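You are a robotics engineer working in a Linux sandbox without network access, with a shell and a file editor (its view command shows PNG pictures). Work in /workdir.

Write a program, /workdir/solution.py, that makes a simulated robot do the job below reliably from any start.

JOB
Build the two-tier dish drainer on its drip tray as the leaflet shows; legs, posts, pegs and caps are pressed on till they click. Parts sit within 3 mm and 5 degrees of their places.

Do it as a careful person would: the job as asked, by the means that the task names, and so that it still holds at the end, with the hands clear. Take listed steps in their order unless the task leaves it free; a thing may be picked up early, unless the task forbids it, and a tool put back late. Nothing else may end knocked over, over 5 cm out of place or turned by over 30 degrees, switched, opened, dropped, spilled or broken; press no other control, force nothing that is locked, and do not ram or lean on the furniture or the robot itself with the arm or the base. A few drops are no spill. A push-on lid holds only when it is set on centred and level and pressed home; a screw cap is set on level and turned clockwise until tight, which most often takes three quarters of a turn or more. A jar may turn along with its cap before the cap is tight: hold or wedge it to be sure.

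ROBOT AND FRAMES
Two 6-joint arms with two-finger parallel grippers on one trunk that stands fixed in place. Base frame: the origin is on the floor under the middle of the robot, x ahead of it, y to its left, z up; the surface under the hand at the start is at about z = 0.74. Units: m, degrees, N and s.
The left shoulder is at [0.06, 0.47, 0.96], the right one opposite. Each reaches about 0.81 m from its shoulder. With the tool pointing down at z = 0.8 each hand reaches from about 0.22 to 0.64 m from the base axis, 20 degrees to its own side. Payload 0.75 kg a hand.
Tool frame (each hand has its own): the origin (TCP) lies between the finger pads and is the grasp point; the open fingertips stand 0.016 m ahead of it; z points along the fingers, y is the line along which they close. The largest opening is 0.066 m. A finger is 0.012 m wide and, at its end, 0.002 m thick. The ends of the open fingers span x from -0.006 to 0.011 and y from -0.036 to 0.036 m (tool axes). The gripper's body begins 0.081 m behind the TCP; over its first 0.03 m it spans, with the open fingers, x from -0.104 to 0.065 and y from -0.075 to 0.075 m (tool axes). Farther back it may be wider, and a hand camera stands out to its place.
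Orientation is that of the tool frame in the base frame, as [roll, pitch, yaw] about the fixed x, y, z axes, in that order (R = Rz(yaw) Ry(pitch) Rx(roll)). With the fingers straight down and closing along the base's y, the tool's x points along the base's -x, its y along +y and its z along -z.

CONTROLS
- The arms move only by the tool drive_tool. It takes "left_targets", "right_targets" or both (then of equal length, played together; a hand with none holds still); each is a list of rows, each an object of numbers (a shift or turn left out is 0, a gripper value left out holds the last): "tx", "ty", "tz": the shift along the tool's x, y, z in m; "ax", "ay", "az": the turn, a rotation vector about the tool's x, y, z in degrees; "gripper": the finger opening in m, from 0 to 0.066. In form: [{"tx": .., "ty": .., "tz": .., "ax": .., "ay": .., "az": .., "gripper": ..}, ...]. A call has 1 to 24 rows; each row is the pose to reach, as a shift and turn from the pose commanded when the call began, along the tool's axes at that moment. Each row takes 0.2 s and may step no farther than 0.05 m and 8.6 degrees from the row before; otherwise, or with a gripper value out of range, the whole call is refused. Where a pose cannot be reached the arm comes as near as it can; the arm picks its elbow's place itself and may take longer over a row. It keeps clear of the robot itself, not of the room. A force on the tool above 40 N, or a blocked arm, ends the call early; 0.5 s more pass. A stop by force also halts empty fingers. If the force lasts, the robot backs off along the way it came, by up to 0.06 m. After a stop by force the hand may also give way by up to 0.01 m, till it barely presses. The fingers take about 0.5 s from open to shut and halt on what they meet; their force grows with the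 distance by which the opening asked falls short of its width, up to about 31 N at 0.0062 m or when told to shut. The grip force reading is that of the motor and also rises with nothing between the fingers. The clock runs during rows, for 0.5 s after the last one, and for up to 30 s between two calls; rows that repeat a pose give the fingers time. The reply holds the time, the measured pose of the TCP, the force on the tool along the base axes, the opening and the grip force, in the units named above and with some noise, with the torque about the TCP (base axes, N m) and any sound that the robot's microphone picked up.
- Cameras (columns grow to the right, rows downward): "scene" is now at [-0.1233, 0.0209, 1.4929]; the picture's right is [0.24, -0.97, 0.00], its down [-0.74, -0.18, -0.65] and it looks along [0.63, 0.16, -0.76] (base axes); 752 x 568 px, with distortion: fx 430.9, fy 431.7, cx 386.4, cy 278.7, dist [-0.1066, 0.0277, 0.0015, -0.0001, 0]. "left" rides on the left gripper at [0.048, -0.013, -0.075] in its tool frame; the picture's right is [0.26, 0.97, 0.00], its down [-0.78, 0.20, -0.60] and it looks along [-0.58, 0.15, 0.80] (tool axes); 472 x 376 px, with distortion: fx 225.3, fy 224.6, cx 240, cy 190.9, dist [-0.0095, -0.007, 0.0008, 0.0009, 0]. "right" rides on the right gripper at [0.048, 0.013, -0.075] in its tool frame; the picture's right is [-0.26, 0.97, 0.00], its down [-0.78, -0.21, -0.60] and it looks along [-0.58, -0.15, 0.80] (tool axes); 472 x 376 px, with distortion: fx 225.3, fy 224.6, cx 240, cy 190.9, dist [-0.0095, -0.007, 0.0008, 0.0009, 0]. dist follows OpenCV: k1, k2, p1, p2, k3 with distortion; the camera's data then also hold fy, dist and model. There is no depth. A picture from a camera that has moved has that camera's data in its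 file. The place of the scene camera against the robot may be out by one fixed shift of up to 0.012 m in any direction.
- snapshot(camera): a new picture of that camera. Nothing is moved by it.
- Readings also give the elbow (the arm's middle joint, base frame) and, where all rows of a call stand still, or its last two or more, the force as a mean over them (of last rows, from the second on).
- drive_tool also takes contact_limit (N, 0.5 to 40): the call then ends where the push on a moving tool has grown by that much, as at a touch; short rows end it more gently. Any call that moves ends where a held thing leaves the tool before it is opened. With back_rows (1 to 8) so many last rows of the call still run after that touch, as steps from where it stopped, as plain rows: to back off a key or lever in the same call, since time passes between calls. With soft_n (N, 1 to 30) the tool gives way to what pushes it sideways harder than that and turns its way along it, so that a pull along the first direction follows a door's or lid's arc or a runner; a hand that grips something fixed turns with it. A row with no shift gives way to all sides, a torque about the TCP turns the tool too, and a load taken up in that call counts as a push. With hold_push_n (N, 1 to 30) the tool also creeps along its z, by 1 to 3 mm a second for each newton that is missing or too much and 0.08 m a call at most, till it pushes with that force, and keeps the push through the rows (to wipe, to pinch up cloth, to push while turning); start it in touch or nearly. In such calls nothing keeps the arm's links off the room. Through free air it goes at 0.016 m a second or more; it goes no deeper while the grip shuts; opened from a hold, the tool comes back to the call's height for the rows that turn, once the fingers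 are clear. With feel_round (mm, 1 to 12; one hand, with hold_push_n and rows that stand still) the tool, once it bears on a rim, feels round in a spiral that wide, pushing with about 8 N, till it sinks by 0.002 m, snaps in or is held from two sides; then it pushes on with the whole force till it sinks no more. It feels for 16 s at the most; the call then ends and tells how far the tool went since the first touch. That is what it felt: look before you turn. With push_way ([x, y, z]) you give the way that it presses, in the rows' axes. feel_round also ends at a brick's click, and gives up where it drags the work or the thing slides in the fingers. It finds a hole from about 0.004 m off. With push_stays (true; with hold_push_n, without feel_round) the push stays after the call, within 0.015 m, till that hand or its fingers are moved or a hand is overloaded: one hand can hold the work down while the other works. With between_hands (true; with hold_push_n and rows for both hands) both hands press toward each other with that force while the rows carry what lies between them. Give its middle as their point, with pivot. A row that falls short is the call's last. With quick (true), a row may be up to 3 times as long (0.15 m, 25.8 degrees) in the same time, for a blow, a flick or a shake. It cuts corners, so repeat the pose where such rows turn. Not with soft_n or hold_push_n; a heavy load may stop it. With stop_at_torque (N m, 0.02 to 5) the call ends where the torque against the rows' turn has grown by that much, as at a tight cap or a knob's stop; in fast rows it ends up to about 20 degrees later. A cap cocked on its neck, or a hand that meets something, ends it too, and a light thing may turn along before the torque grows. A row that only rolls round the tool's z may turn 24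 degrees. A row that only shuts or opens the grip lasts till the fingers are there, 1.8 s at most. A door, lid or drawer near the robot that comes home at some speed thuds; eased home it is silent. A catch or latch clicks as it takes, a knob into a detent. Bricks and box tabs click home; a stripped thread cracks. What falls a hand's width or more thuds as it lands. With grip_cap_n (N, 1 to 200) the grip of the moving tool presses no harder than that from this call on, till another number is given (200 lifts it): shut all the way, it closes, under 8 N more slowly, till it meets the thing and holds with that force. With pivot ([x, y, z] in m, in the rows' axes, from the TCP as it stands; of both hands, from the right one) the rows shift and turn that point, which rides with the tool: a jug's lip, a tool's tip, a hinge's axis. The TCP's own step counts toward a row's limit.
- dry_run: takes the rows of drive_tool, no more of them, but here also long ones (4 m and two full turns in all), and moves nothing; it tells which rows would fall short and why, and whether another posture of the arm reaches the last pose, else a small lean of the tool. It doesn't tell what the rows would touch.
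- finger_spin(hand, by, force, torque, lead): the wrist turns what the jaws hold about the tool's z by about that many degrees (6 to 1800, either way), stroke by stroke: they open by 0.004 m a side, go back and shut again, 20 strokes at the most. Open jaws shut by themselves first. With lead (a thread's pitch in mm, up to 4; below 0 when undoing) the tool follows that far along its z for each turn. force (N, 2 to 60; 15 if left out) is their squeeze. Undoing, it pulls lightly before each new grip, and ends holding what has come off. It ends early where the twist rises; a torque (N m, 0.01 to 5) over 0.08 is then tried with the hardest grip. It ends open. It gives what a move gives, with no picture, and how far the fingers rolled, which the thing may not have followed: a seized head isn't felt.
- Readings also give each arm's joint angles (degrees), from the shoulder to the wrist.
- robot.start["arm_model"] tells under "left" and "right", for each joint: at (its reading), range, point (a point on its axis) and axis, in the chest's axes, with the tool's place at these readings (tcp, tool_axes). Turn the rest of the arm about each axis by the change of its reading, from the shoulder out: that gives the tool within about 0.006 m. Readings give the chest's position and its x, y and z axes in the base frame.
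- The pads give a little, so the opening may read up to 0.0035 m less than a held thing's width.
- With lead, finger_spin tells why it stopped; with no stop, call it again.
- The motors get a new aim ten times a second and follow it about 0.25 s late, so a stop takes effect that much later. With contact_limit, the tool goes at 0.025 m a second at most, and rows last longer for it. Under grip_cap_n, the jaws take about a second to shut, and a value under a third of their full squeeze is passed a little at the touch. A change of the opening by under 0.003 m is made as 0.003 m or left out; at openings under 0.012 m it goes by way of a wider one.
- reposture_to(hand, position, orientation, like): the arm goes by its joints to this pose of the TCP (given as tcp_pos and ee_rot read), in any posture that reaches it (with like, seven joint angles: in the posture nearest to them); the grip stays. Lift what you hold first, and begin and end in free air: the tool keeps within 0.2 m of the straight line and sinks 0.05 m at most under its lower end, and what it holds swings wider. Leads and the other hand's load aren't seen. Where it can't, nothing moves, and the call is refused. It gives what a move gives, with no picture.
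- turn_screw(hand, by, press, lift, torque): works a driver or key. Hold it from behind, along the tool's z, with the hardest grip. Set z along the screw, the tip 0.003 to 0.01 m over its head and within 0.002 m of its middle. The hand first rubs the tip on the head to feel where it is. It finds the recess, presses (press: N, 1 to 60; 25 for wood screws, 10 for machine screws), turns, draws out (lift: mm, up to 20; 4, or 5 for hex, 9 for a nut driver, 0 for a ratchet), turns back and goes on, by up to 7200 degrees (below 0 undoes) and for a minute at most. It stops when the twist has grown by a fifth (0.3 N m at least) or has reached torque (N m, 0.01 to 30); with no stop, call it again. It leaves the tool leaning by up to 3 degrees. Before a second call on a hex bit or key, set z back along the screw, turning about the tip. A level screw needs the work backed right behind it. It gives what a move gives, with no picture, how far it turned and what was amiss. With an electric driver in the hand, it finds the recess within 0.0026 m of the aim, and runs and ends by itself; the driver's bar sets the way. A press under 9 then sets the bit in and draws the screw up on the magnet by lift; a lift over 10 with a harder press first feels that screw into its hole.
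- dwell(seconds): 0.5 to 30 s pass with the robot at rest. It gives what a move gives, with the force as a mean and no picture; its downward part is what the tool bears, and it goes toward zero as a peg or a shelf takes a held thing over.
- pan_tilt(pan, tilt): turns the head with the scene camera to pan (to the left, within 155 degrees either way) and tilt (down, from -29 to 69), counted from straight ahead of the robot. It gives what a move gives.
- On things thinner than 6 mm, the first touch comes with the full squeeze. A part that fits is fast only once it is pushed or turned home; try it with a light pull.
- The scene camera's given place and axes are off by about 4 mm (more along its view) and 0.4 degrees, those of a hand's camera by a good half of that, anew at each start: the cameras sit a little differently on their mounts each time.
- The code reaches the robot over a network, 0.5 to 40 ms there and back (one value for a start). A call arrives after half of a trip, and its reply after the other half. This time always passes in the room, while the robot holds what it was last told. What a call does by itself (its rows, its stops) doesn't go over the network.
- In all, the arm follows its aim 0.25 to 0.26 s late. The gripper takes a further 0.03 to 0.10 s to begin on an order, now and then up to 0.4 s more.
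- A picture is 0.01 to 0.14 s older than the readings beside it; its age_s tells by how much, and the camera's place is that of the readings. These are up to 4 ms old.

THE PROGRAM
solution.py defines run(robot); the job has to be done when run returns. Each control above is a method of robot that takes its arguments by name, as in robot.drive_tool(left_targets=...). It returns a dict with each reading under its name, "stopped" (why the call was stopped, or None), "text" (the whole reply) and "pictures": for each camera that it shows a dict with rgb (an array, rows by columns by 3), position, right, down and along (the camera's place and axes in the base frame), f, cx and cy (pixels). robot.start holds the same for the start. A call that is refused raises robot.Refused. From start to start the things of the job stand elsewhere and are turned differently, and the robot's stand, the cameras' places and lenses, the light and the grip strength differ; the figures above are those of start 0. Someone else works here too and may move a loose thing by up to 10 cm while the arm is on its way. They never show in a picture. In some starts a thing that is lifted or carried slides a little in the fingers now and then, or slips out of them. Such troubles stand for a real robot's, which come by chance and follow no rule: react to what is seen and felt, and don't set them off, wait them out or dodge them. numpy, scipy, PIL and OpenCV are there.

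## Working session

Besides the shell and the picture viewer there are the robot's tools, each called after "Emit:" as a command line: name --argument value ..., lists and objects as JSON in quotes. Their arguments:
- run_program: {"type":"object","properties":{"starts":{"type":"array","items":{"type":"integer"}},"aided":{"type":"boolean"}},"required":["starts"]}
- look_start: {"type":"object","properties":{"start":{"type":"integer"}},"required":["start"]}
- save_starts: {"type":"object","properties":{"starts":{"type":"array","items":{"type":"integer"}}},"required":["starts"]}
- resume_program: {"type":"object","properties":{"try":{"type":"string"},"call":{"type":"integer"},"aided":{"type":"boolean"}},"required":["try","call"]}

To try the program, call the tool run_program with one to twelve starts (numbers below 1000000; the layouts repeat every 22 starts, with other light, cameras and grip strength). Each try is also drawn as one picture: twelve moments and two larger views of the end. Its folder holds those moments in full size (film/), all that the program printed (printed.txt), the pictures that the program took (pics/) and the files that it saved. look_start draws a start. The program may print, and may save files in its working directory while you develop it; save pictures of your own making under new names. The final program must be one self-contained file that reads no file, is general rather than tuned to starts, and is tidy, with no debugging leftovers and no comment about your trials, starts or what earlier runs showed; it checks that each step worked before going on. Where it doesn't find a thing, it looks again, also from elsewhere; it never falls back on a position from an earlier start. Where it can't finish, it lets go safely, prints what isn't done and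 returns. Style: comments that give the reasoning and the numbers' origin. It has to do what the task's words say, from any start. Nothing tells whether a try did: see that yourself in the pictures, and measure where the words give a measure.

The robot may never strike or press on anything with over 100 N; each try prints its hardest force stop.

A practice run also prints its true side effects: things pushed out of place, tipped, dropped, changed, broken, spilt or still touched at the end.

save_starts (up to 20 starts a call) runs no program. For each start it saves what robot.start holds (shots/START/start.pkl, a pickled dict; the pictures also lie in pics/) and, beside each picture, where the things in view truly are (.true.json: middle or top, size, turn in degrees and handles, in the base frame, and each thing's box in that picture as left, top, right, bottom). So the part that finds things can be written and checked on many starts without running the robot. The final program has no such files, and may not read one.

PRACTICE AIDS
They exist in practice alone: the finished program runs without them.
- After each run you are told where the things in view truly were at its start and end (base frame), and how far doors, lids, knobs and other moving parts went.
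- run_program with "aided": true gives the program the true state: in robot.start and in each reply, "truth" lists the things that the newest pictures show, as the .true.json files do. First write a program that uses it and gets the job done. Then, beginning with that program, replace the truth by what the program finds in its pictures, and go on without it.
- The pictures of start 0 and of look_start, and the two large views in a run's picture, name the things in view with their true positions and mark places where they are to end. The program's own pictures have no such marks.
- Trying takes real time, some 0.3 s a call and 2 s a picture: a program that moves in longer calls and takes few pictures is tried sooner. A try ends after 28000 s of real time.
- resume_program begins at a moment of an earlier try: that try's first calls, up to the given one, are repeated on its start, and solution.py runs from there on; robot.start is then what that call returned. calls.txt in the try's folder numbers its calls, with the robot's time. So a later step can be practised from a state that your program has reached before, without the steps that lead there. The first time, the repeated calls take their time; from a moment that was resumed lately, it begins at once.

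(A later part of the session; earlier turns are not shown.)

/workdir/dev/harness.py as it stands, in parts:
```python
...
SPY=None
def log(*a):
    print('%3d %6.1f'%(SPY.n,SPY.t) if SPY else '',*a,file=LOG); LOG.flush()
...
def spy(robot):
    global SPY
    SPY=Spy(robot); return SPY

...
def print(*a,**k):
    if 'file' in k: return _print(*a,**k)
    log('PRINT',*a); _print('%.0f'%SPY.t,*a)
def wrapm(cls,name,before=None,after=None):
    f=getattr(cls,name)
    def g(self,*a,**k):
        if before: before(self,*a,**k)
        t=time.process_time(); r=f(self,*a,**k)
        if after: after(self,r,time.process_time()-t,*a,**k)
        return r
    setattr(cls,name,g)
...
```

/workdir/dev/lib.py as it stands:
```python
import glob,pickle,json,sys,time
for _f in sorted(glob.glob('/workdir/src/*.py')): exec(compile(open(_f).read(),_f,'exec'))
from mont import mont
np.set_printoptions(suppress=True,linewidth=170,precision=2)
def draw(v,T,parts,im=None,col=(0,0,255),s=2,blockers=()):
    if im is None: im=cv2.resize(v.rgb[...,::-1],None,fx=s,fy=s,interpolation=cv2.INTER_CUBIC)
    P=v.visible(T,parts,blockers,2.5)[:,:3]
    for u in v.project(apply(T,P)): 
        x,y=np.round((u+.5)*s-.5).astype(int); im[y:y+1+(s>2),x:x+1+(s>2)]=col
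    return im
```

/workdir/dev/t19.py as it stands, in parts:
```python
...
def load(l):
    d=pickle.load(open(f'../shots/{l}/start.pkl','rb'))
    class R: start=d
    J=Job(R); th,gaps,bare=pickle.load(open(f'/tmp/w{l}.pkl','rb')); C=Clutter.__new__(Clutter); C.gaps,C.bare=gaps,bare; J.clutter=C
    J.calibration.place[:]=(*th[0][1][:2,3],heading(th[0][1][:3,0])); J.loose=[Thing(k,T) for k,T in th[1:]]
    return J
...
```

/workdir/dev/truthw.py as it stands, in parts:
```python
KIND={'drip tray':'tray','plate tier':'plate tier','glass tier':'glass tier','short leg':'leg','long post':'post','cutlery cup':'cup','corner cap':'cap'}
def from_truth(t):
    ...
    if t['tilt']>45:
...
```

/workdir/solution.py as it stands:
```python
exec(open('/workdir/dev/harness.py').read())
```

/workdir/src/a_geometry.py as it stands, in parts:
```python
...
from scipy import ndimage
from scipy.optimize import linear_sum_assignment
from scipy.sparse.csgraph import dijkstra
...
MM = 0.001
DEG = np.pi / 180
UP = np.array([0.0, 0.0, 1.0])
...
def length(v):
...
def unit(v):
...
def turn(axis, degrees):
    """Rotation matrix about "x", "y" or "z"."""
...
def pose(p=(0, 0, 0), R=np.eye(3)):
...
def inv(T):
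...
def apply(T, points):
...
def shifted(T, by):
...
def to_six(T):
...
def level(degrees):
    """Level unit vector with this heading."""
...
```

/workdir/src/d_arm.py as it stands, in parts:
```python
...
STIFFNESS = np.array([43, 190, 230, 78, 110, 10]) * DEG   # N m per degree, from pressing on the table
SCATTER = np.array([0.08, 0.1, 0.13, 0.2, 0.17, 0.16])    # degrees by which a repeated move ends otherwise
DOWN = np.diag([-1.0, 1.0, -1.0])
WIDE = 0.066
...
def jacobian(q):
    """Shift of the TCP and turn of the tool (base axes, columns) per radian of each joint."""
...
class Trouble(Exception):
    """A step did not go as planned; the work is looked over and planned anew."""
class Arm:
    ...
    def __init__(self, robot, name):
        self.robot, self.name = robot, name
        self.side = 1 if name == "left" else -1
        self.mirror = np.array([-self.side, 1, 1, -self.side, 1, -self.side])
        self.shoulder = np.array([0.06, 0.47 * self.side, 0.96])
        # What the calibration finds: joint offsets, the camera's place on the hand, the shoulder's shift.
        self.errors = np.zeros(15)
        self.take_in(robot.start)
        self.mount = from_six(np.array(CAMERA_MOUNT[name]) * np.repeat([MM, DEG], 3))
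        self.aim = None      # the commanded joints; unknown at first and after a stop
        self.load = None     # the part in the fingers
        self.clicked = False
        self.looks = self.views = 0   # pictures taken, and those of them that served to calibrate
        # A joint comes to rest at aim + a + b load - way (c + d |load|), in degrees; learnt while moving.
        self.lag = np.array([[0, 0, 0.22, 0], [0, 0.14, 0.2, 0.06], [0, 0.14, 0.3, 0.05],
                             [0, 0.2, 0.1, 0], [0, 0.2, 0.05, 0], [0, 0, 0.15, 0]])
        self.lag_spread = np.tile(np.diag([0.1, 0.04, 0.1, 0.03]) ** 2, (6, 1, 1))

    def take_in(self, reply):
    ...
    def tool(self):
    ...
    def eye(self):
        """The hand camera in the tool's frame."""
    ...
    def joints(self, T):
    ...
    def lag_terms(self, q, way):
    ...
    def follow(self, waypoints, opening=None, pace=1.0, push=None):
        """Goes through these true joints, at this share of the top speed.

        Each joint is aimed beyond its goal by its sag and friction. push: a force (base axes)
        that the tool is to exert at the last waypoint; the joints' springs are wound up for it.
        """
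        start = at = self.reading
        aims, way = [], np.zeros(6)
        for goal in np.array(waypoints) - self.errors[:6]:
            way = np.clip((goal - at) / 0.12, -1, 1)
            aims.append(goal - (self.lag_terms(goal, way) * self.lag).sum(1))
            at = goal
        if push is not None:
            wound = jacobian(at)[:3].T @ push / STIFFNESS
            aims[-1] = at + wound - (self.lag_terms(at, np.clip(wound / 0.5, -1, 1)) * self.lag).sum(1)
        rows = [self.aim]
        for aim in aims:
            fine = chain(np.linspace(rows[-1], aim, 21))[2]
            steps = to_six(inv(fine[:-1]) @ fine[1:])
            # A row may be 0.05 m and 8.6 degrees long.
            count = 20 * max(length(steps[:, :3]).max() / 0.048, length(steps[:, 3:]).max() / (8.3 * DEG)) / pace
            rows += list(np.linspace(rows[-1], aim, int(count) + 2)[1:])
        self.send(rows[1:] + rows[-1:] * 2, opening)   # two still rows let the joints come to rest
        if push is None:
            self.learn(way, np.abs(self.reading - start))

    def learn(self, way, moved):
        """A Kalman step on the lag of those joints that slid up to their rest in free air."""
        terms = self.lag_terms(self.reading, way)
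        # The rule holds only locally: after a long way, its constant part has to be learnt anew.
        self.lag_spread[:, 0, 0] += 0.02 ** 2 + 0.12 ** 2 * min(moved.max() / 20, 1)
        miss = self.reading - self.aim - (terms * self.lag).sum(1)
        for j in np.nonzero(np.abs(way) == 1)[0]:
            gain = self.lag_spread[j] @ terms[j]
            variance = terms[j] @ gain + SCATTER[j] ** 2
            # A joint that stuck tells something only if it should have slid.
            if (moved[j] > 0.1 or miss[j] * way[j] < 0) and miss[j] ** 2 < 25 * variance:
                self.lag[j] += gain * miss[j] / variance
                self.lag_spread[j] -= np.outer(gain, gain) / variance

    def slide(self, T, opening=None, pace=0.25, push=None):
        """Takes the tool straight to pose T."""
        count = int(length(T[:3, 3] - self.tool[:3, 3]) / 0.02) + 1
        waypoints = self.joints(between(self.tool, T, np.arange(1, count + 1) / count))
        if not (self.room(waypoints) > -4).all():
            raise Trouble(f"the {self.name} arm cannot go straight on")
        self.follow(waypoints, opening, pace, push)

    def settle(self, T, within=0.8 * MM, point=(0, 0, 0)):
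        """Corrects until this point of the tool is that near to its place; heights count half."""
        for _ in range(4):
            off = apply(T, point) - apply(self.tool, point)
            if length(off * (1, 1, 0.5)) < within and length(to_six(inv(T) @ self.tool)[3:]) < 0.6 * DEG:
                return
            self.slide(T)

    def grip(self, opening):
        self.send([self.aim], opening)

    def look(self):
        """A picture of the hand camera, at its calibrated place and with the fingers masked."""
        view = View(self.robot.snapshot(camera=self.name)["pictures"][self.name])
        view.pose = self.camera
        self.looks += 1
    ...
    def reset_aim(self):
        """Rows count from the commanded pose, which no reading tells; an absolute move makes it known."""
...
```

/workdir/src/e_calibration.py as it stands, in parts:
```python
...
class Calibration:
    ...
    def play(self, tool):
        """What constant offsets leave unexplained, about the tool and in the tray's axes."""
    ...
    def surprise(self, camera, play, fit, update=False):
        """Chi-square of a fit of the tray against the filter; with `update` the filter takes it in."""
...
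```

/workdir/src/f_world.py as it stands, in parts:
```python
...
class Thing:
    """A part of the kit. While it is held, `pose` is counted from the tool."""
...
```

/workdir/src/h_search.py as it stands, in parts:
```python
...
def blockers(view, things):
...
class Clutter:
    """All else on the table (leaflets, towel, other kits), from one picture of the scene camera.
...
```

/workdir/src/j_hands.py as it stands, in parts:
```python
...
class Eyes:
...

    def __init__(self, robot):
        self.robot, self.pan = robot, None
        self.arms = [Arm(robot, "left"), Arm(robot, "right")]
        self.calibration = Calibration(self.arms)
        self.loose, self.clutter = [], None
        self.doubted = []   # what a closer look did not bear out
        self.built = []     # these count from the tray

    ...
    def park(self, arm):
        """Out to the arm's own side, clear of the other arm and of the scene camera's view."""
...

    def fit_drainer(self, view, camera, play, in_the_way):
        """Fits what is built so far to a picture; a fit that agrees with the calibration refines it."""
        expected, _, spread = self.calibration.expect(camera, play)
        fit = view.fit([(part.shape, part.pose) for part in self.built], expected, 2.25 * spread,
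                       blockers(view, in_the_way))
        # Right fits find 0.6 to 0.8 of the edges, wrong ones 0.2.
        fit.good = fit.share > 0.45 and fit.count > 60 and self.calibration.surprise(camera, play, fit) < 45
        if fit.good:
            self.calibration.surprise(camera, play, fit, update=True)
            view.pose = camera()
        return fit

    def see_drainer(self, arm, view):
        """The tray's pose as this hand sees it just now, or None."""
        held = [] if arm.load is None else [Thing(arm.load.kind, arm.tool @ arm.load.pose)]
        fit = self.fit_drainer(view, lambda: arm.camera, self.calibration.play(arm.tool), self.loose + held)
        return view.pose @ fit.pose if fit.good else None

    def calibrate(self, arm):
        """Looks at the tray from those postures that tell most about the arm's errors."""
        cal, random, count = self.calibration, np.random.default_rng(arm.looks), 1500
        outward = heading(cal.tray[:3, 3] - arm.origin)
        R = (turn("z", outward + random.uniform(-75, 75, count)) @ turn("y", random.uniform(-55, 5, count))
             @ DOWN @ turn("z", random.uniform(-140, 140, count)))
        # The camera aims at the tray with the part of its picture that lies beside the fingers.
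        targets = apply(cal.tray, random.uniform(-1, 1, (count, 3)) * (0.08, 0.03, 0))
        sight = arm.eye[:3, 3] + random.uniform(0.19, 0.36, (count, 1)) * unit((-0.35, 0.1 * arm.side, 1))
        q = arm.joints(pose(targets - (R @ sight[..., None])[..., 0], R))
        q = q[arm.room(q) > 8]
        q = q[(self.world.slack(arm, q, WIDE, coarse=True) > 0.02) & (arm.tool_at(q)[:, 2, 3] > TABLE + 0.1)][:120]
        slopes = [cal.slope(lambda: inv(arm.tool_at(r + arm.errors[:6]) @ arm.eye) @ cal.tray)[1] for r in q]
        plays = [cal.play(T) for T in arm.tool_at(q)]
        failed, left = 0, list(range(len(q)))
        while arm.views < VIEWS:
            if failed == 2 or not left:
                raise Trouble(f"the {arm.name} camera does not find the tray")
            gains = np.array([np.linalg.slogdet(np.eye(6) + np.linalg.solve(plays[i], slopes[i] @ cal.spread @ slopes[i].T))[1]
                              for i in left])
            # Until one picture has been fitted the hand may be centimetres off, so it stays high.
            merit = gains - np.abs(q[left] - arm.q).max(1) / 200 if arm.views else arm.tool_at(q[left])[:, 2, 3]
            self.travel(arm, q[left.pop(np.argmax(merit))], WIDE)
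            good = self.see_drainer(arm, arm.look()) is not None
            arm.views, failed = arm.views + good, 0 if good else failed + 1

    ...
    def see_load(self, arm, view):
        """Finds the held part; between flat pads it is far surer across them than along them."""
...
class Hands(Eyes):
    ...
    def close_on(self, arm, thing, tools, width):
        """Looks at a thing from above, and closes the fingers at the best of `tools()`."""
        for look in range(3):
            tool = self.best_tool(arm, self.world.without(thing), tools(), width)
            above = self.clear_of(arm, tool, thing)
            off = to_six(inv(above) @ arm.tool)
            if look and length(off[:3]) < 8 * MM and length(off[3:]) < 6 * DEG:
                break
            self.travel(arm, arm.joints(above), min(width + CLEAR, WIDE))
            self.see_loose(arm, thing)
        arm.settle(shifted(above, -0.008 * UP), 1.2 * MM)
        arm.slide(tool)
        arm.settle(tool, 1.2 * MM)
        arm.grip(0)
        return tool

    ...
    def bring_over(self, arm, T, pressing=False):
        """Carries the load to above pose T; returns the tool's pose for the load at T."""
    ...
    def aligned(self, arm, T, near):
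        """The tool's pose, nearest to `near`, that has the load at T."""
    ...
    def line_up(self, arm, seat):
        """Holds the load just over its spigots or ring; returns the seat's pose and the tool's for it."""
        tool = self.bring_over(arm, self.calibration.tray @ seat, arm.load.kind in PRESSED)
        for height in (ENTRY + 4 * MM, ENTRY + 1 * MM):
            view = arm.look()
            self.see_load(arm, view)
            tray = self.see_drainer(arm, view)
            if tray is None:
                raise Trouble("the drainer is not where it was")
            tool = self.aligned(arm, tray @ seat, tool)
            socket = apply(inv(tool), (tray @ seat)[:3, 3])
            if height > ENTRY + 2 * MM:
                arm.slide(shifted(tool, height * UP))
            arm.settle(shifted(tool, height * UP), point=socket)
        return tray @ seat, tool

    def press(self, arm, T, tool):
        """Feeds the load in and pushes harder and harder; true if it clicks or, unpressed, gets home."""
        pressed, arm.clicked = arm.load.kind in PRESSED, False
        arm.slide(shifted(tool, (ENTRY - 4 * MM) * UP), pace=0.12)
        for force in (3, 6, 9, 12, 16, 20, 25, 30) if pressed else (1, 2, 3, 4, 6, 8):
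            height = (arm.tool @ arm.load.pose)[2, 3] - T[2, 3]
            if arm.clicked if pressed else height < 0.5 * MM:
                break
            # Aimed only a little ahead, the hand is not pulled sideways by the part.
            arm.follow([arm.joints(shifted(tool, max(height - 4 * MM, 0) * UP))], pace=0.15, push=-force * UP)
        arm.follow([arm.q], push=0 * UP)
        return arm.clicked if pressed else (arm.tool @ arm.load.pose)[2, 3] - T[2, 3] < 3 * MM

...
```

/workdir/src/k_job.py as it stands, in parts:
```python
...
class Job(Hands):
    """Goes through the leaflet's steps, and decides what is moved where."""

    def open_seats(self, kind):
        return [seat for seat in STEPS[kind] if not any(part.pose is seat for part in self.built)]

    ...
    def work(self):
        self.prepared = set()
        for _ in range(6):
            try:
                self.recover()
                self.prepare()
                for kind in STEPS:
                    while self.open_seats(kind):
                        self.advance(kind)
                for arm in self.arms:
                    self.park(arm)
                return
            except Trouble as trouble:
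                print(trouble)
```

```bash
cd /workdir/dev; cat t21.py; cat t20.py; python3 t21.py 2>&1 | tail -30; tail -30 ../runs/018_start66/log.txt | cut -c1-220
```

```text
from lib import *
rows=[]
for f in sorted(glob.glob('../runs/018*/moves.pkl')+glob.glob('../runs/01[45]*/moves.pkl')):
    M=pickle.load(open(f,'rb'))
    for arm in ('left','right'):
        D=[m for m in M if m[0]==arm and m[4] is None and m[8] is not None]
        if len(D)<15: continue
        X=[];Y=[];I=[]
        for i,(n,r0,a0,w,push,load,t,r1,a1,F,te) in enumerate(D):
            prev=w[-2] if len(w)>1 else r0
            way=np.sign(w[-1]-prev); mv=r1-r0; g=gravity_load(r1)
            ok=(np.abs(w[-1]-prev)>.15)&(np.abs(mv)>.2)&((np.sign(mv)==way)|(len(w)>1))
            I.append((t,r1,ok,way,g,r1-a1,np.abs(chain(a1)[2][:3,3]-chain(a0)[2][:3,3]).max()))
        res=np.full((len(I),6),np.nan); co=[]
        for j in range(6):
            k=[i for i in range(len(I)) if I[i][2][j]]; A=np.array([[1,I[i][4][j],-I[i][3][j],-I[i][3][j]*abs(I[i][4][j])] for i in k]); y=np.array([I[i][5][j] for i in k])
            c=np.linalg.solve(A.T@A+1e-2*np.eye(4),A.T@y); res[k,j]=y-A@c; co.append(c)
        print(f[8:19],arm,len(I),'sh',co[1],'el',co[2],'sd',np.nanstd(res,0))
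        for i in range(len(I)): rows.append((I[i][1][2],I[i][6],*res[i],*(res[i-1] if i else np.full(6,np.nan))))
R=np.array(rows)
def cc(a,b):
    k=np.isfinite(a+b); return np.corrcoef(a[k],b[k])[0,1] if k.sum()>3 else np.nan
for lo,hi in ((30,50),(50,65),(65,85),(85,110),(110,160)):
  for nm,sel in (('small',R[:,1]<.012),('big',R[:,1]>=.012)):
    r=R[(R[:,0]>=lo)&(R[:,0]<hi)&sel]; print(lo,hi,nm,len(r),'sd',np.nanstd(r[:,2:8],0),'corr sh-el %.2f el-wr %.2f'%(cc(r[:,3],r[:,4]),cc(r[:,4],r[:,6])),'lag1',np.array([cc(r[:,2+j],r[:,8+j]) for j in range(6)]))
from lib import *
M=pickle.load(open(sys.argv[1]+'/moves.pkl','rb')); t0,t1=map(float,sys.argv[2:4])
for n,r0,a0,w,push,load,t,r1,a1,F,te in M:
    if t0<=t<=t1: print(n[0],'%.1f-%.1f'%(t,te),len(w),'want',w[-1]-r0,'aim-goal',a1-w[-1],'err',r1-w[-1],'mm',np.round((chain(r1)[2]-chain(w[-1])[2])[:3,3]*1e3,1),'F',F)
numpy/lib/_nanfunctions_impl.py:2015: RuntimeWarning: Degrees of freedom <= 0 for slice.
  var = nanvar(a, axis=axis, dtype=dtype, out=out, ddof=ddof,
015_start17 left 15 sh [0.06 0.13 0.06 0.07] el [ 0.84 -0.11  1.77 -0.37] sd [0.12 0.26 0.41 0.13 0.38 0.25]
015_start4/ left 35 sh [ 0.36  0.1  -0.08  0.09] el [-0.4   0.26  0.08  0.14] sd [0.14 0.15 0.23 0.23 0.15 0.28]
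015_start4/ right 24 sh [0.05 0.13 0.27 0.06] el [0.26 0.08 0.18 0.06] sd [0.17 0.13 0.24 0.25 0.13 0.37]
018_start66 left 94 sh [0.   0.15 0.11 0.07] el [0.05 0.09 0.35 0.01] sd [0.16 0.13 0.23 0.28 0.19 0.32]
018_start66 right 36 sh [ 0.1   0.11 -0.02  0.09] el [-0.76  0.39  0.33  0.03] sd [0.2  0.22 0.5  0.18 0.3  0.26]
018_start70 left 16 sh [-0.35  0.18  0.62 -0.  ] el [ 0.23 -0.01  0.6  -0.17] sd [0.16 0.22 0.44 0.22 0.24 0.33]
018_start70 right 23 sh [0.18 0.12 0.08 0.08] el [0.16 0.11 0.56 0.  ] sd [0.29 0.21 0.39 0.38 0.21 0.4 ]
018_start74 right 21 sh [0.1  0.14 0.16 0.07] el [ 1.73 -0.32  2.61 -0.54] sd [0.19 0.26 0.4  0.31 0.22 0.36]
30 50 small 16 sd [0.02 0.5  0.52 0.29 0.31 0.19] corr sh-el nan el-wr -0.86 lag1 [ nan  nan 0.37 0.1   nan 0.25]
30 50 big 30 sd [0.15 0.27 0.55 0.26 0.33 0.32] corr sh-el -0.89 el-wr -0.80 lag1 [ 0.54  0.05  0.02  0.09  0.17 -0.07]
50 65 small 9 sd [ nan 0.   0.14 0.05 0.07 0.23] corr sh-el nan el-wr nan lag1 [ nan  nan  nan  nan  nan -0.1]
50 65 big 25 sd [0.17 0.23 0.48 0.2  0.26 0.31] corr sh-el -0.89 el-wr -0.67 lag1 [ 0.21  0.1  -0.14  0.1  -0.29 -0.11]
65 85 small 11 sd [0.   0.12 0.16 0.16 0.09 0.23] corr sh-el nan el-wr nan lag1 [ nan  nan  nan  nan  nan 0.82]
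65 85 big 32 sd [0.15 0.15 0.25 0.21 0.19 0.31] corr sh-el -0.82 el-wr -0.68 lag1 [ 0.2   0.1  -0.21 -0.22 -0.43 -0.07]
85 110 small 33 sd [0.09 0.12 0.23 0.18 0.21 0.25] corr sh-el -0.71 el-wr -0.86 lag1 [  nan  0.38  0.39  0.55 -0.16  0.63]
85 110 big 38 sd [0.15 0.12 0.22 0.21 0.14 0.26] corr sh-el -0.17 el-wr -0.50 lag1 [ 0.05  0.03  0.01 -0.1   0.35  0.26]
110 160 small 7 sd [0.23 0.13 0.15 0.3  0.25 0.29] corr sh-el nan el-wr nan lag1 [  nan  0.69   nan -0.66  0.02 -0.04]
110 160 big 60 sd [0.21 0.15 0.18 0.34 0.16 0.4 ] corr sh-el -0.50 el-wr -0.34 lag1 [-0.14 -0.07  0.05  0.06 -0.01  0.01]
240  443.0  loose [404.6 526.  760.5] truth- (array([-1.6, -0. ,  0.5]), 'tilt', 0, '')
246  451.2  closed 2.5 off [ 0.2  0.7  0.5  0.1 -0.   0.6] q [ 12.2  30.2 110.2  -6.2  50.5 -19. ]
248  453.1   fit 73 plate tier share 0.75 n 1457 off [ 0.3  0.6  0.2 -0.3  0.1  0.3] 0.2s
248  453.1  load open 2.5 F 33 truth- (array([-1. ,  0.5,  0.8]), 'tilt', 0, '')
250  457.4   fit 74 plate tier share 0.68 n 1459 off [-0.  -0.   0.   0.  -0.1 -0. ] 0.2s
250  457.4  load open 2.5 F 33 truth- (array([-0.4,  0.6,  0.8]), 'tilt', 0, '')
250  457.4   fit 75 leg share 0.57 n 63 off [-0.4 -1.8  0.5 -0.2  0.1 -0.3] 0.1s
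256  463.8   fit 76 plate tier share 0.70 n 1455 off [-0.  -0.2  0.1 -0.  -0.  -0. ] 0.2s
256  463.8  load open 2.5 F 33 truth- (array([-0.8,  0.1,  0.6]), 'tilt', 1, '')
256  463.8   fit 77 leg share 0.69 n 32 off [-0.4 -1.1 -0.6 -0.   0.2 -0.2] 0.1s
256  463.8 PRINT the drainer is not where it was
256  463.8 Traceback (most recent call last):
  File "<string>", line 82, in run
  File "/workdir/src/k_job.py", line 84, in work
    self.recover()
    ~~~~~~~~~~~~^^
  File "/workdir/src/k_job.py", line 78, in recover
    raise SystemExit
SystemExit

256  463.8 PRINT CRASH Traceback (most recent call last):
  File "<string>", line 82, in run
  File "/workdir/src/k_job.py", line 84, in work
    self.recover()
    ~~~~~~~~~~~~^^
  File "/workdir/src/k_job.py", line 78, in recover
    raise SystemExit
SystemExit

256  463.8 PRINT built 4 of 18, cpu 68
```

```bash
cd /workdir; python3 - <<'E'
import re
p='src/d_arm.py'; s=open(p).read()
s=s.replace('''SCATTER = np.array([0.08, 0.1, 0.13, 0.2, 0.17, 0.16])    # degrees by which a repeated move ends otherwise
''','''SCATTER = np.repeat([0.4 * MM, 0.18 * DEG], 3)            # by which the tool ends otherwise when a move is repeated
''')
s=s.replace('''        self.lag_spread = np.tile(np.diag([0.1, 0.04, 0.1, 0.03]) ** 2, (6, 1, 1))
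''','''        self.lag_spread = np.diag(np.tile([0.1, 0.04, 0.1, 0.03], 6)) ** 2
''')
s=s.replace('''[0, 0.14, 0.2, 0.06], [0, 0.14, 0.3, 0.05],''','''[0, 0.13, 0.12, 0.07], [0, 0.12, 0.33, 0.03],''')
a=s.index('        start = at = self.reading'); b=s.index('        if push is not None:')
s=s[:a]+'''        before = at = self.reading
        aims, way = [], np.zeros(6)
        for goal in np.array(waypoints) - self.errors[:6]:
            before = np.where(np.abs(goal - at) > 0.12, at, before)   # where each joint last set out from
            way, at = np.clip((goal - before) / 0.12, -1, 1), goal
            aims.append(goal - (self.lag_terms(goal, way) * self.lag).sum(1))
'''+s[b:]
s=s.replace("self.learn(way, np.abs(self.reading - start))","self.learn(way, np.abs(self.reading - before))")
a=s.index('    def learn(self'); b=s.index('    def slide(self')
s=s[:a]+'''    def learn(self, way, moved):
        """A Kalman step on the lag of those joints that slid up to their rest in free air."""
        terms = block_diag(*self.lag_terms(self.reading, way))
        # The rule holds only locally: after a long way, its constant part has to be learnt anew.
        self.lag_spread += np.diag(np.tile([0.02 ** 2 + 0.1 ** 2 * min(moved.max() / 20, 1), 0, 0, 0], 6))
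        miss = self.reading - self.aim - terms @ self.lag.ravel()
        # A joint that stuck tells something only if it should have slid.
        slid = (np.abs(way) == 1) & ((moved > 0.1) | (miss * way < 0))
        scatter = np.linalg.solve(jacobian(self.reading) * DEG, np.diag(SCATTER))[slid]
        terms, miss = terms[slid], miss[slid]
        trust = np.linalg.inv(terms @ self.lag_spread @ terms.T + scatter @ scatter.T + 0.05 ** 2 * np.eye(len(miss)))
        if miss @ trust @ miss < 50:
            gain = self.lag_spread @ terms.T @ trust
            self.lag += (gain @ miss).reshape(6, 4)
            self.lag_spread -= gain @ terms @ self.lag_spread

'''+s[b:]
a=s.index('    def settle(self'); b=s.index('    def grip(self')
s=s[:a]+'''    def settle(self, T, within=0.8 * MM, point=(0, 0, 0)):
        """Corrects until this point of the tool is that near to its place; heights count half.

        In a stretched arm the tool's scatter is half a degree at the elbow, which shoulder and wrist
        make up for only if none of them sticks. So the hand is drawn in a little and comes anew.
        """
        back = shifted(T, 2.5 * MM * unit((self.origin - T[:3, 3]) * (1, 1, 0)) + 2.5 * MM * UP)
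        for tries in range(8):
            off = length((apply(T, point) - apply(self.tool, point)) * (1, 1, 0.5))
            if off < within * (1 + 0.1 * tries) and length(to_six(inv(T) @ self.tool)[3:]) < (0.7 + 0.1 * tries) * DEG:
                return
            self.follow(self.joints(np.array([back, back, T])), pace=0.25)
        raise Trouble(f"the {self.name} arm does not come to its place")

'''+s[b:]
open(p,'w').write(s)
p='src/a_geometry.py'; s=open(p).read()
s=s.replace("from scipy.optimize","from scipy.linalg import block_diag\nfrom scipy.optimize")
open(p,'w').write(s)
E
cat > dev/e_settle.py <<'E'
exec(open('/workdir/dev/harness.py').read())
def run(robot):
    J=Job(spy(robot)); a=J.arms[0]
    for arm in J.arms: arm.reset_aim()
    J.park(J.arms[1])
    for r,lean,hd in ((0.70,45,-25),(0.66,45,-40),(0.6,38,-10),(0.5,20,-30),(0.4,0,-20),(0.71,45,-35)):
        T=pose(a.origin*(1,1,0)+r*level(hd)+0.93*UP,turn('z',hd)@turn('y',-lean)@DOWN)
        a.follow([a.joints(shifted(T,0.035*UP))]); log('POSE',r,lean,'q',a.joints(T))
        def rep(w): o=T[:3,3]-a.tool[:3,3]; log('  ',w,turn('z',-hd)@-o*1e3,'%.2f'%(length(to_six(inv(T)@a.tool)[3:])/DEG))
        for k in range(3):
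            a.slide(shifted(T,0.03*UP)); a.slide(T); rep('down')
            back = shifted(T, 2.5 * MM * unit((a.origin - T[:3, 3]) * (1, 1, 0)) + 2.5 * MM * UP)
            for i in range(3): a.follow(a.joints(np.array([back,back,T])),pace=.25); rep('   re')
        for i in range(3): a.grip(0.03+0.01*i); rep('grip')
E
echo "exec(open('/workdir/dev/e_settle.py').read())" > solution.py
```

```text
(no output)
```

Emit:
run_program --starts '[66,70]' --aided true

```text
start 66: the program ran to its end; ended at 202 s after 117 calls; force stops 0; side effects: none; picture: runs/019_start66/film.png
truly, at the start (base frame, m): drip tray middle [0.491, 0.179, 0.751], turned -91.0 degrees; cutlery cup middle [0.644, 0.093, 0.783], turned 125.0 degrees; plate tier middle [0.403, 0.526, 0.761], turned 126.0 degrees; glass tier middle [0.441, -0.165, 0.761], turned -87.0 degrees; short leg middle [0.656, 0.198, 0.75], turned 177.0 degrees; long post middle [0.629, 0.491, 0.801], turned -92.0 degrees; corner cap middle [0.3, 0.1, 0.751], turned 44.0 degrees; short leg middle [0.335, 0.199, 0.75], turned 133.0 degrees; long post middle [0.626, 0.433, 0.801], turned -92.0 degrees; corner cap middle [0.372, 0.257, 0.751], turned -95.0 degrees; short leg middle [0.271, 0.313, 0.75], turned 4.0 degrees; long post middle [0.623, 0.375, 0.801], turned -92.0 degrees; corner cap middle [0.314, -0.02, 0.751], turned -174.0 degrees; short leg middle [0.347, 0.308, 0.75], turned -21.0 degrees; long post middle [0.621, 0.317, 0.801], turned -92.0 degrees; corner cap middle [0.26, -0.028, 0.751], turned -169.0 degrees
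truly, at the end (base frame, m): drip tray middle [0.491, 0.179, 0.751], turned -91.0 degrees; cutlery cup middle [0.644, 0.093, 0.783], turned 125.0 degrees; plate tier middle [0.403, 0.526, 0.761], turned 126.0 degrees; glass tier middle [0.441, -0.165, 0.761], turned -87.0 degrees; short leg middle [0.656, 0.198, 0.75], turned 177.0 degrees; long post middle [0.629, 0.491, 0.801], turned -92.0 degrees; corner cap middle [0.3, 0.1, 0.751], turned 44.0 degrees; short leg middle [0.335, 0.199, 0.75], turned 133.0 degrees; long post middle [0.626, 0.433, 0.801], turned -92.0 degrees; corner cap middle [0.372, 0.257, 0.751], turned -95.0 degrees; short leg middle [0.271, 0.313, 0.75], turned 4.0 degrees; long post middle [0.623, 0.375, 0.801], turned -92.0 degrees; corner cap middle [0.314, -0.02, 0.751], turned -174.0 degrees; short leg middle [0.347, 0.308, 0.75], turned -21.0 degrees; long post middle [0.621, 0.317, 0.801], turned -92.0 degrees; corner cap middle [0.26, -0.028, 0.751], turned -169.0 degrees

start 70: the program ran to its end; ended at 202 s after 117 calls; force stops 0; side effects: none; picture: runs/019_start70/film.png
truly, at the start (base frame, m): drip tray middle [0.491, 0.034, 0.751], turned -91.0 degrees; cutlery cup middle [0.52, -0.505, 0.783], turned -85.0 degrees; plate tier middle [0.349, 0.346, 0.761], turned -89.0 degrees; glass tier middle [0.44, -0.302, 0.761], turned -90.0 degrees; short leg middle [0.332, 0.162, 0.75], turned 52.0 degrees; long post middle [0.495, 0.428, 0.801], turned -59.0 degrees; corner cap middle [0.637, -0.041, 0.751], turned 50.0 degrees; short leg middle [0.264, 0.112, 0.75], turned -101.0 degrees; long post middle [0.525, 0.379, 0.801], turned -59.0 degrees; corner cap middle [0.309, 0.036, 0.751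], turned -60.0 degrees; short leg middle [0.354, -0.15, 0.75], turned 174.0 degrees; long post middle [0.555, 0.329, 0.801], turned -59.0 degrees; corner cap middle [0.368, -0.029, 0.751], turned -168.0 degrees; short leg middle [0.295, -0.075, 0.75], turned 16.0 degrees; long post middle [0.585, 0.279, 0.801], turned -59.0 degrees; corner cap middle [0.33, -0.194, 0.751], turned -148.0 degrees
truly, at the end (base frame, m): drip tray middle [0.491, 0.034, 0.751], turned -91.0 degrees; cutlery cup middle [0.52, -0.505, 0.783], turned -85.0 degrees; plate tier middle [0.349, 0.346, 0.761], turned -89.0 degrees; glass tier middle [0.44, -0.302, 0.761], turned -90.0 degrees; short leg middle [0.332, 0.162, 0.75], turned 52.0 degrees; long post middle [0.495, 0.428, 0.801], turned -59.0 degrees; corner cap middle [0.637, -0.041, 0.751], turned 50.0 degrees; short leg middle [0.264, 0.112, 0.75], turned -101.0 degrees; long post middle [0.525, 0.379, 0.801], turned -59.0 degrees; corner cap middle [0.309, 0.036, 0.751], turned -60.0 degrees; short leg middle [0.354, -0.15, 0.75], turned 174.0 degrees; long post middle [0.555, 0.329, 0.801], turned -59.0 degrees; corner cap middle [0.368, -0.029, 0.751], turned -168.0 degrees; short leg middle [0.295, -0.075, 0.75], turned 16.0 degrees; long post middle [0.585, 0.279, 0.801], turned -59.0 degrees; corner cap middle [0.33, -0.194, 0.751], turned -148.0 degrees
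```

```bash
cd /workdir/runs; paste <(cut -c11-60 019_start66/log.txt | expand | awk '{printf "%-52s\n",$0}') <(cut -c11-60 019_start70/log.txt)
```

```text
 POSE 0.7 45 q [-25.   47.7  51.1  -0.   36.1  -0.  	 POSE 0.7 45 q [-25.   47.7  51.1  -0.   36.1  -0.
    down [0.  2.5 2.7] 0.42                         	    down [ 0.  -0.7  2.7] 0.37
       re [0.5 0.  1.8] 0.13                        	       re [-0.1 -0.4  0.5] 0.15
       re [-0.4  0.6  0.8] 0.32                     	       re [ 0.3 -0.1 -0.6] 0.23
       re [-0.1  0.6  0.6] 0.32                     	       re [-0.4 -0.5 -0.3] 0.14
    down [ 0.2  0.3 -0.6] 0.36                      	    down [ 0.1 -0.5  0.6] 0.31
       re [-0.2 -0.8  0.8] 0.24                     	       re [ 0.1 -0.6  0.9] 0.16
       re [ 0.4 -0.4  0.3] 0.14                     	       re [ 0.7  0.4 -0. ] 0.43
       re [-0.6 -0.4  0.3] 0.17                     	       re [ 0.1 -0.5 -0.9] 0.09
    down [-0.1 -0.5 -0.9] 0.16                      	    down [ 0.7 -0.4 -0. ] 0.07
       re [-1.2 -0.7 -1.9] 0.19                     	       re [-0.4 -0.4  0.5] 0.08
       re [-0.7 -0.6 -0.4] 0.08                     	       re [0.6 0.2 0.1] 0.14
       re [ 0.2 -0.5 -0.3] 0.17                     	       re [-0.  -0.3 -1.2] 0.13
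    grip [0.8 0.2 0.9] 0.28                         	    grip [-0.  -0.6 -1.4] 0.18
    grip [ 0.1 -0.2  0.6] 0.24                      	    grip [-1.  -0.9 -2.1] 0.63
    grip [1.4 0.1 1.7] 0.44                         	    grip [-0.6 -0.8 -1.6] 0.47
 POSE 0.66 45 q [-40.   38.   69.1   0.   27.9  -0  	 POSE 0.66 45 q [-40.   38.   69.1   0.   27.9  -0
    down [-0.1 -0.9  0.8] 0.38                      	    down [ 0.1 -0.5 -1. ] 0.21
       re [0.5 0.7 0.8] 0.30                        	       re [0.8 0.3 0.2] 0.21
       re [0.5 0.9 0.4] 0.29                        	       re [0.8 0.4 1. ] 0.18
       re [0.3 0.2 1.1] 0.22                        	       re [1.8 1.  0. ] 0.34
    down [-1.3 -0.1 -1. ] 0.30                      	    down [ 0.1 -1.   0.2] 0.35
       re [-0.2 -0.6 -0.2] 0.24                     	       re [-0.6  0.4 -0.8] 0.21
       re [-0.4 -0.8 -0.2] 0.28                     	       re [-1.   1.1  0.9] 0.30
       re [-0.9 -0.1 -0.5] 0.33                     	       re [0.8 0.9 0.3] 0.27
    down [-1.   0.6 -1.1] 0.18                      	    down [0.1 0.3 1.3] 0.28
       re [-0.   0.1  0.8] 0.20                     	       re [1.5 0.5 0.8] 0.31
       re [ 0.9  0.5 -0.1] 0.10                     	       re [0.  0.3 1.6] 0.20
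       re [0.1 0.7 2.6] 0.45                        	       re [-0.4  0.3 -1.1] 0.24
    grip [ 0.4 -0.1  2.3] 0.50                      	    grip [ 0.5  0.8 -1.1] 0.30
    grip [0.2 0.4 1. ] 0.08                         	    grip [ 1.   0.8 -0.7] 0.19
    grip [0.3 0.4 1.1] 0.07                         	    grip [ 1.   0.5 -0.8] 0.24
 POSE 0.6 38 q [-10.   28.7  82.2   0.   31.1  -0.  	 POSE 0.6 38 q [-10.   28.7  82.2   0.   31.1  -0.
    down [ 0.7 -0.8  0.4] 0.34                      	    down [-0.8  0.5 -0.9] 0.23
       re [-0.2  0.   0.6] 0.39                     	       re [0.9 0.2 1.3] 0.39
       re [ 0.2 -0.1 -0.2] 0.25                     	       re [-0.4  0.2  1.4] 0.16
       re [ 0.6  0.  -0.1] 0.14                     	       re [ 0.5  0.3 -0.1] 0.17
    down [-0.   0.   1.3] 0.26                      	    down [ 0.3 -0.1  0.4] 0.26
       re [-0.  -0.8 -0.5] 0.12                     	       re [-0.7 -0.2  0.4] 0.22
       re [-0.7 -0.6 -0.5] 0.16                     	       re [-1.1 -0.4  0.3] 0.24
       re [ 0.3 -0.4 -0.5] 0.11                     	       re [-0.7 -0.6  0.2] 0.24
    down [-0.2 -0.2 -0.1] 0.23                      	    down [ 1.   0.4 -0.5] 0.11
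       re [ 0.1 -1.5 -0.2] 0.43                     	       re [ 0.2  0.7 -0.5] 0.16
       re [ 0.  -0.8 -0.5] 0.40                     	       re [-0.2  0.6  0.4] 0.12
       re [-0.7 -1.1 -0.6] 0.31                     	       re [-0.1  0.3 -0.1] 0.09
    grip [-0.6 -1.  -0.8] 0.33                      	    grip [0.7 0.4 0.6] 0.15
    grip [-0.2 -0.9 -0.1] 0.40                      	    grip [0.7 0.3 0.5] 0.16
    grip [ 0.2 -0.9  0.4] 0.32                      	    grip [0.5 0.3 0.4] 0.24
 POSE 0.5 20 q [-30.   18.4  92.7   0.   48.9  -0.  	 POSE 0.5 20 q [-30.   18.4  92.7   0.   48.9  -0.
    down [-1.8 -0.2 -0.6] 0.06                      	    down [ 0.   0.7 -0.1] 0.29
       re [-0.5 -0.4 -0.5] 0.26                     	       re [-0.3 -1.1 -0.4] 0.29
       re [-0.1 -0.2  0.4] 0.18                     	       re [ 0.5 -0.2  0. ] 0.19
       re [ 0.6  0.1 -0.3] 0.13                     	       re [-0.1  0.1  0.2] 0.10
    down [ 0.7  0.1 -0.3] 0.08                      	    down [-1.5  0.1  1. ] 0.19
       re [-0.4  0.2  0.4] 0.28                     	       re [-0.8  1.   0.2] 0.21
       re [-0.   0.3  0.1] 0.08                     	       re [-0.6  0.9 -0.1] 0.21
       re [ 0.5  0.4 -0.9] 0.10                     	       re [-0.5 -0.4 -0.8] 0.28
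    down [-1.1  0.3  1. ] 0.31                      	    down [0.4 0.2 0.1] 0.10
       re [0.7 0.2 0.1] 0.30                        	       re [ 0.1  0.2 -0.2] 0.17
       re [ 0.2  0.2 -0.6] 0.12                     	       re [ 0.5  0.3 -0.2] 0.11
       re [-0.4  0.4  0. ] 0.13                     	       re [0.6 0.3 0. ] 0.09
    grip [ 0.2  0.4 -0.3] 0.13                      	    grip [ 1.2  0.3 -0.1] 0.10
    grip [ 0.4  0.3 -0.5] 0.18                      	    grip [1.5 0.3 0.1] 0.19
    grip [ 0.8  0.4 -0.8] 0.26                      	    grip [ 2.  -0.5  0.4] 0.29
 POSE 0.4 0 q [-20.   12.1  99.7   0.   68.3   0.   	 POSE 0.4 0 q [-20.   12.1  99.7   0.   68.3   0. 
    down [-0.5  0.1 -0.4] 0.29                      	    down [ 0.5 -0.3 -0.2] 0.16
       re [-0.2 -0.6 -1.4] 0.21                     	       re [ 0.2 -0.1  0.5] 0.11
       re [-0.3 -0.6 -0.5] 0.21                     	       re [ 0.5 -0.   0.7] 0.28
       re [-0.4 -0.8 -0.1] 0.22                     	       re [-0.3 -0.   0.2] 0.11
    down [ 0.2 -1.1  0.3] 0.23                      	    down [-0.2  0.1  1.2] 0.15
       re [ 1.  -1.3 -0.4] 0.23                     	       re [-0.3  0.3  0.8] 0.10
       re [ 0.  -1.   0.9] 0.16                     	       re [-0.5  0.5 -0.1] 0.10
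       re [0.9 0.  0.5] 0.29                        	       re [-0.7  0.2  0.7] 0.17
    down [-0.7 -0.4  0.7] 0.19                      	    down [0.  0.2 0.7] 0.14
       re [ 0.1 -0.3 -0.8] 0.20                     	       re [-0.1  0.3  0.2] 0.42
       re [ 0.5 -0.3 -1. ] 0.27                     	       re [-0.2  0.3 -0.3] 0.18
       re [ 1.  -0.3  0.1] 0.27                     	       re [-0.5  0.5  0. ] 0.11
    grip [ 1.1  0.2 -0.3] 0.15                      	    grip [0.6 0.5 0.1] 0.21
    grip [ 1.3 -0.1 -0.5] 0.13                      	    grip [ 0.5  0.8 -0.5] 0.12
    grip [ 1.4 -0.4 -0.4] 0.13                      	    grip [ 0.9  1.  -0.5] 0.25
 POSE 0.71 45 q [-35.   50.8  45.2  -0.   38.9  -0  	 POSE 0.71 45 q [-35.   50.8  45.2  -0.   38.9  -0
    down [0.6 0.5 0. ] 0.26                         	    down [-0.8  1.2  2. ] 0.35
       re [ 0.4  0.8 -0. ] 0.14                     	       re [-0.6  0.4  0.5] 0.34
       re [-0.1  0.7 -1.2] 0.09                     	       re [-0.1  2.  -1.3] 0.37
       re [1.1 0.9 0.5] 0.13                        	       re [ 0.3  1.7 -0.1] 0.19
    down [-0.2  0.8 -0.4] 0.14                      	    down [-1.1  1.9  0.5] 0.32
       re [-0.2  0.8  1.3] 0.13                     	       re [-1.   1.6 -1.5] 0.22
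       re [-0.5  1.   0.5] 0.21                     	       re [1.  1.2 0.7] 0.19
       re [ 0.2  0.8 -0.8] 0.22                     	       re [0.8 1.  0.8] 0.14
    down [-0.7  1.4 -0.6] 0.24                      	    down [-0.4  1.4  0.6] 0.25
       re [-0.3  1.1 -0.3] 0.18                     	       re [-0.3  1.4 -1.4] 0.23
       re [0.  1.  0.1] 0.14                        	       re [-0.2  0.9 -1. ] 0.10
       re [-0.2  1.7 -0. ] 0.29                     	       re [0.6 1.1 0.6] 0.17
    grip [ 0.1  1.6 -0.3] 0.29                      	    grip [0.6 1.3 0.6] 0.23
    grip [0.  1.4 0.6] 0.22                         	    grip [1.4 1.2 1.4] 0.37
    grip [0.6 1.9 1. ] 0.47                         	    grip [1.4 1.3 1.3] 0.38
```

```bash
cd /workdir; python3 - <<'E'
p='src/d_arm.py'; s=open(p).read()
a=s.index('        back = shifted(T, 2.5'); b=s.index("        raise Trouble(f\"the {self.name} arm does not come")
s=s[:a]+'''        inward = unit((self.origin - T[:3, 3]) * (1, 1, 0))
        aside = np.cross(UP, inward)
        for tries in range(8):
            off = apply(self.tool, point) - apply(T, point)
            twist = length(to_six(inv(T) @ self.tool)[3:]) / DEG
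            if max(length(off * (1, 1, 0.5)) / within, twist / 0.7) < 1 + 0.1 * tries:
                return
            back = shifted(T, 2.5 * MM * (inward + UP) + 2 * MM * aside * np.sign(off @ aside) * (abs(off @ aside) > 0.5 * MM))
            self.follow(self.joints(np.array([back, back, T])), pace=0.25)
'''+s[b:]
s=s.replace("np.array([[0, 0, 0.22, 0],","np.array([[0, 0, 0.26, 0],")
open(p,'w').write(s)

p='src/j_hands.py'; s=open(p).read()
s=s.replace('''        fit.good = fit.share > 0.45 and fit.count > 60 and self.calibration.surprise(camera, play, fit) < 45
''','''        fit.good = fit.share > least and fit.count > 60 and self.calibration.surprise(camera, play, fit) < 45
''')
s=s.replace('''    def fit_drainer(self, view, camera, play, in_the_way):''','''    def fit_drainer(self, view, camera, play, in_the_way, first=False):''')
s=s.replace('''                       blockers(view, in_the_way))
        # Right fits find 0.6 to 0.8 of the edges, wrong ones 0.2.
''','''                       blockers(view, in_the_way), 40 if first else 8)
        # Right fits find 0.6 to 0.8 of the edges, wrong ones 0.2; one that is off by a rim's width, up to 0.55.
        least = 0.6 if first else 0.45
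''')
s=s.replace('''        """The tray's pose as this hand sees it just now, or None."""
        held = [] if arm.load is None else [Thing(arm.load.kind, arm.tool @ arm.load.pose)]
        fit = self.fit_drainer(view, lambda: arm.camera, self.calibration.play(arm.tool), self.loose + held)
        return view.pose @ fit.pose if fit.good else None
''','''        """The fit of the drainer in this hand's picture."""
        held = [] if arm.load is None else [Thing(arm.load.kind, arm.tool @ arm.load.pose)]
        return self.fit_drainer(view, lambda: arm.camera, self.calibration.play(arm.tool), self.loose + held, arm.views < 2)
''')
s=s.replace("good = self.see_drainer(arm, arm.look()) is not None","good = self.see_drainer(arm, arm.look()).good")
a=s.index('        tool = self.bring_over(arm, self.calibration.tray @ seat'); b=s.index('    def press(')
s=s[:a]+'''        tool = self.bring_over(arm, self.calibration.tray @ seat, arm.load.kind in PRESSED)
        tray = self.calibration.tray
        for height in (ENTRY + 4 * MM, ENTRY + 1 * MM):
            view = arm.look()
            self.see_load(arm, view)
            fit = self.see_drainer(arm, view)
            if fit.good:
                tray = view.pose @ fit.pose   # as this hand sees it here, which takes out the last errors
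            elif fit.count > 150:
                raise Trouble("the drainer is not where it was")
            tool = self.aligned(arm, tray @ seat, tool)
            socket = apply(inv(tool), (tray @ seat)[:3, 3])
            if height > ENTRY + 2 * MM:
                arm.slide(shifted(tool, height * UP))
            arm.settle(shifted(tool, height * UP), (2 if height > ENTRY + 2 * MM else 0.9) * MM, socket)
        return tray @ seat, tool

'''+s[b:]
s=s.replace("        arm.settle(tool, 1.2 * MM)\n        arm.grip(0)","        arm.settle(tool, 1.6 * MM)\n        arm.grip(0)")
open(p,'w').write(s)

p='dev/harness.py'; s=open(p).read()
a=s.index('def run(robot):')
s=s[:a]+'''def save_state(J):
    seats=[(k,[i for i,x in enumerate(STEPS[k]) if x is b.pose][0]) if b.kind!='tray' else None for b in J.built for k in [b.kind]]
    d=dict(job={k:v for k,v in J.__dict__.items() if k not in('robot','arms','calibration','built','loose','doubted','clutter')},
      arms=[{k:v for k,v in a.__dict__.items() if k not in('robot','errors','load')} for a in J.arms],values=J.calibration.values,spread=J.calibration.spread,seats=seats,
      loose=[(t.kind,t.pose) for t in J.loose],clutter=J.clutter.__dict__,t=SPY.t)
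    for a in d['arms']: a['reply']={k:v for k,v in a['reply'].items() if k!='pictures'}
    d['clutter']={k:(v.astype(np.float16) if v.dtype==float else v) for k,v in d['clutter'].items()}
    pickle.dump(d,open('state%d.pkl'%SPY.n,'wb')); log('STATE',SPY.n)
def load_state(J,path):
    d=pickle.load(open(path,'rb')); J.__dict__.update(d['job']); J.calibration.values[:]=d['values']; J.calibration.spread=d['spread']
    for a,x in zip(J.arms,d['arms']): a.__dict__.update(x)
    J.built=[Thing('tray',np.eye(4)) if x is None else Thing(x[0],STEPS[x[0]][x[1]]) for x in d['seats']]; J.loose=[Thing(*x) for x in d['loose']]
    J.clutter=Clutter.__new__(Clutter); J.clutter.__dict__.update({k:(v.astype(float) if v.dtype==np.float16 else v) for k,v in d['clutter'].items()})
wrapm(Job,'advance',before=lambda s,k:save_state(s))
def run(robot):
    J=Job(spy(robot))
    if robot.start['time']>1:
        path=open('/workdir/dev/resume.txt').read().strip(); load_state(J,path); SPY.n=int(path.split('state')[-1][:-4]); log('resumed',path,robot.start['time'])
        prep=Job.prepare; first=[1]
        J.prepare=lambda:first.pop() if first else prep(J)
    try: J.work()
    except BaseException: log(traceback.format_exc()); print('CRASH',traceback.format_exc()[-300:])
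    print('built',len(J.built)-1,'of 18, cpu %.0f'%time.process_time())
'''
open(p,'w').write(s)
p='src/k_job.py'; s=open(p).read()
s=s.replace('''        self.prepared = set()
        for _ in range(6):''','''        for _ in range(6):''').replace('''    def open_seats(''','''    def __init__(self, robot):
        super().__init__(robot)
        self.prepared = set()   # the steps for which all that they would shut in has been fetched

    def open_seats(''',1)
open(p,'w').write(s)
E
echo "exec(open('/workdir/dev/harness.py').read())" > solution.py
```

```text
(no output)
```

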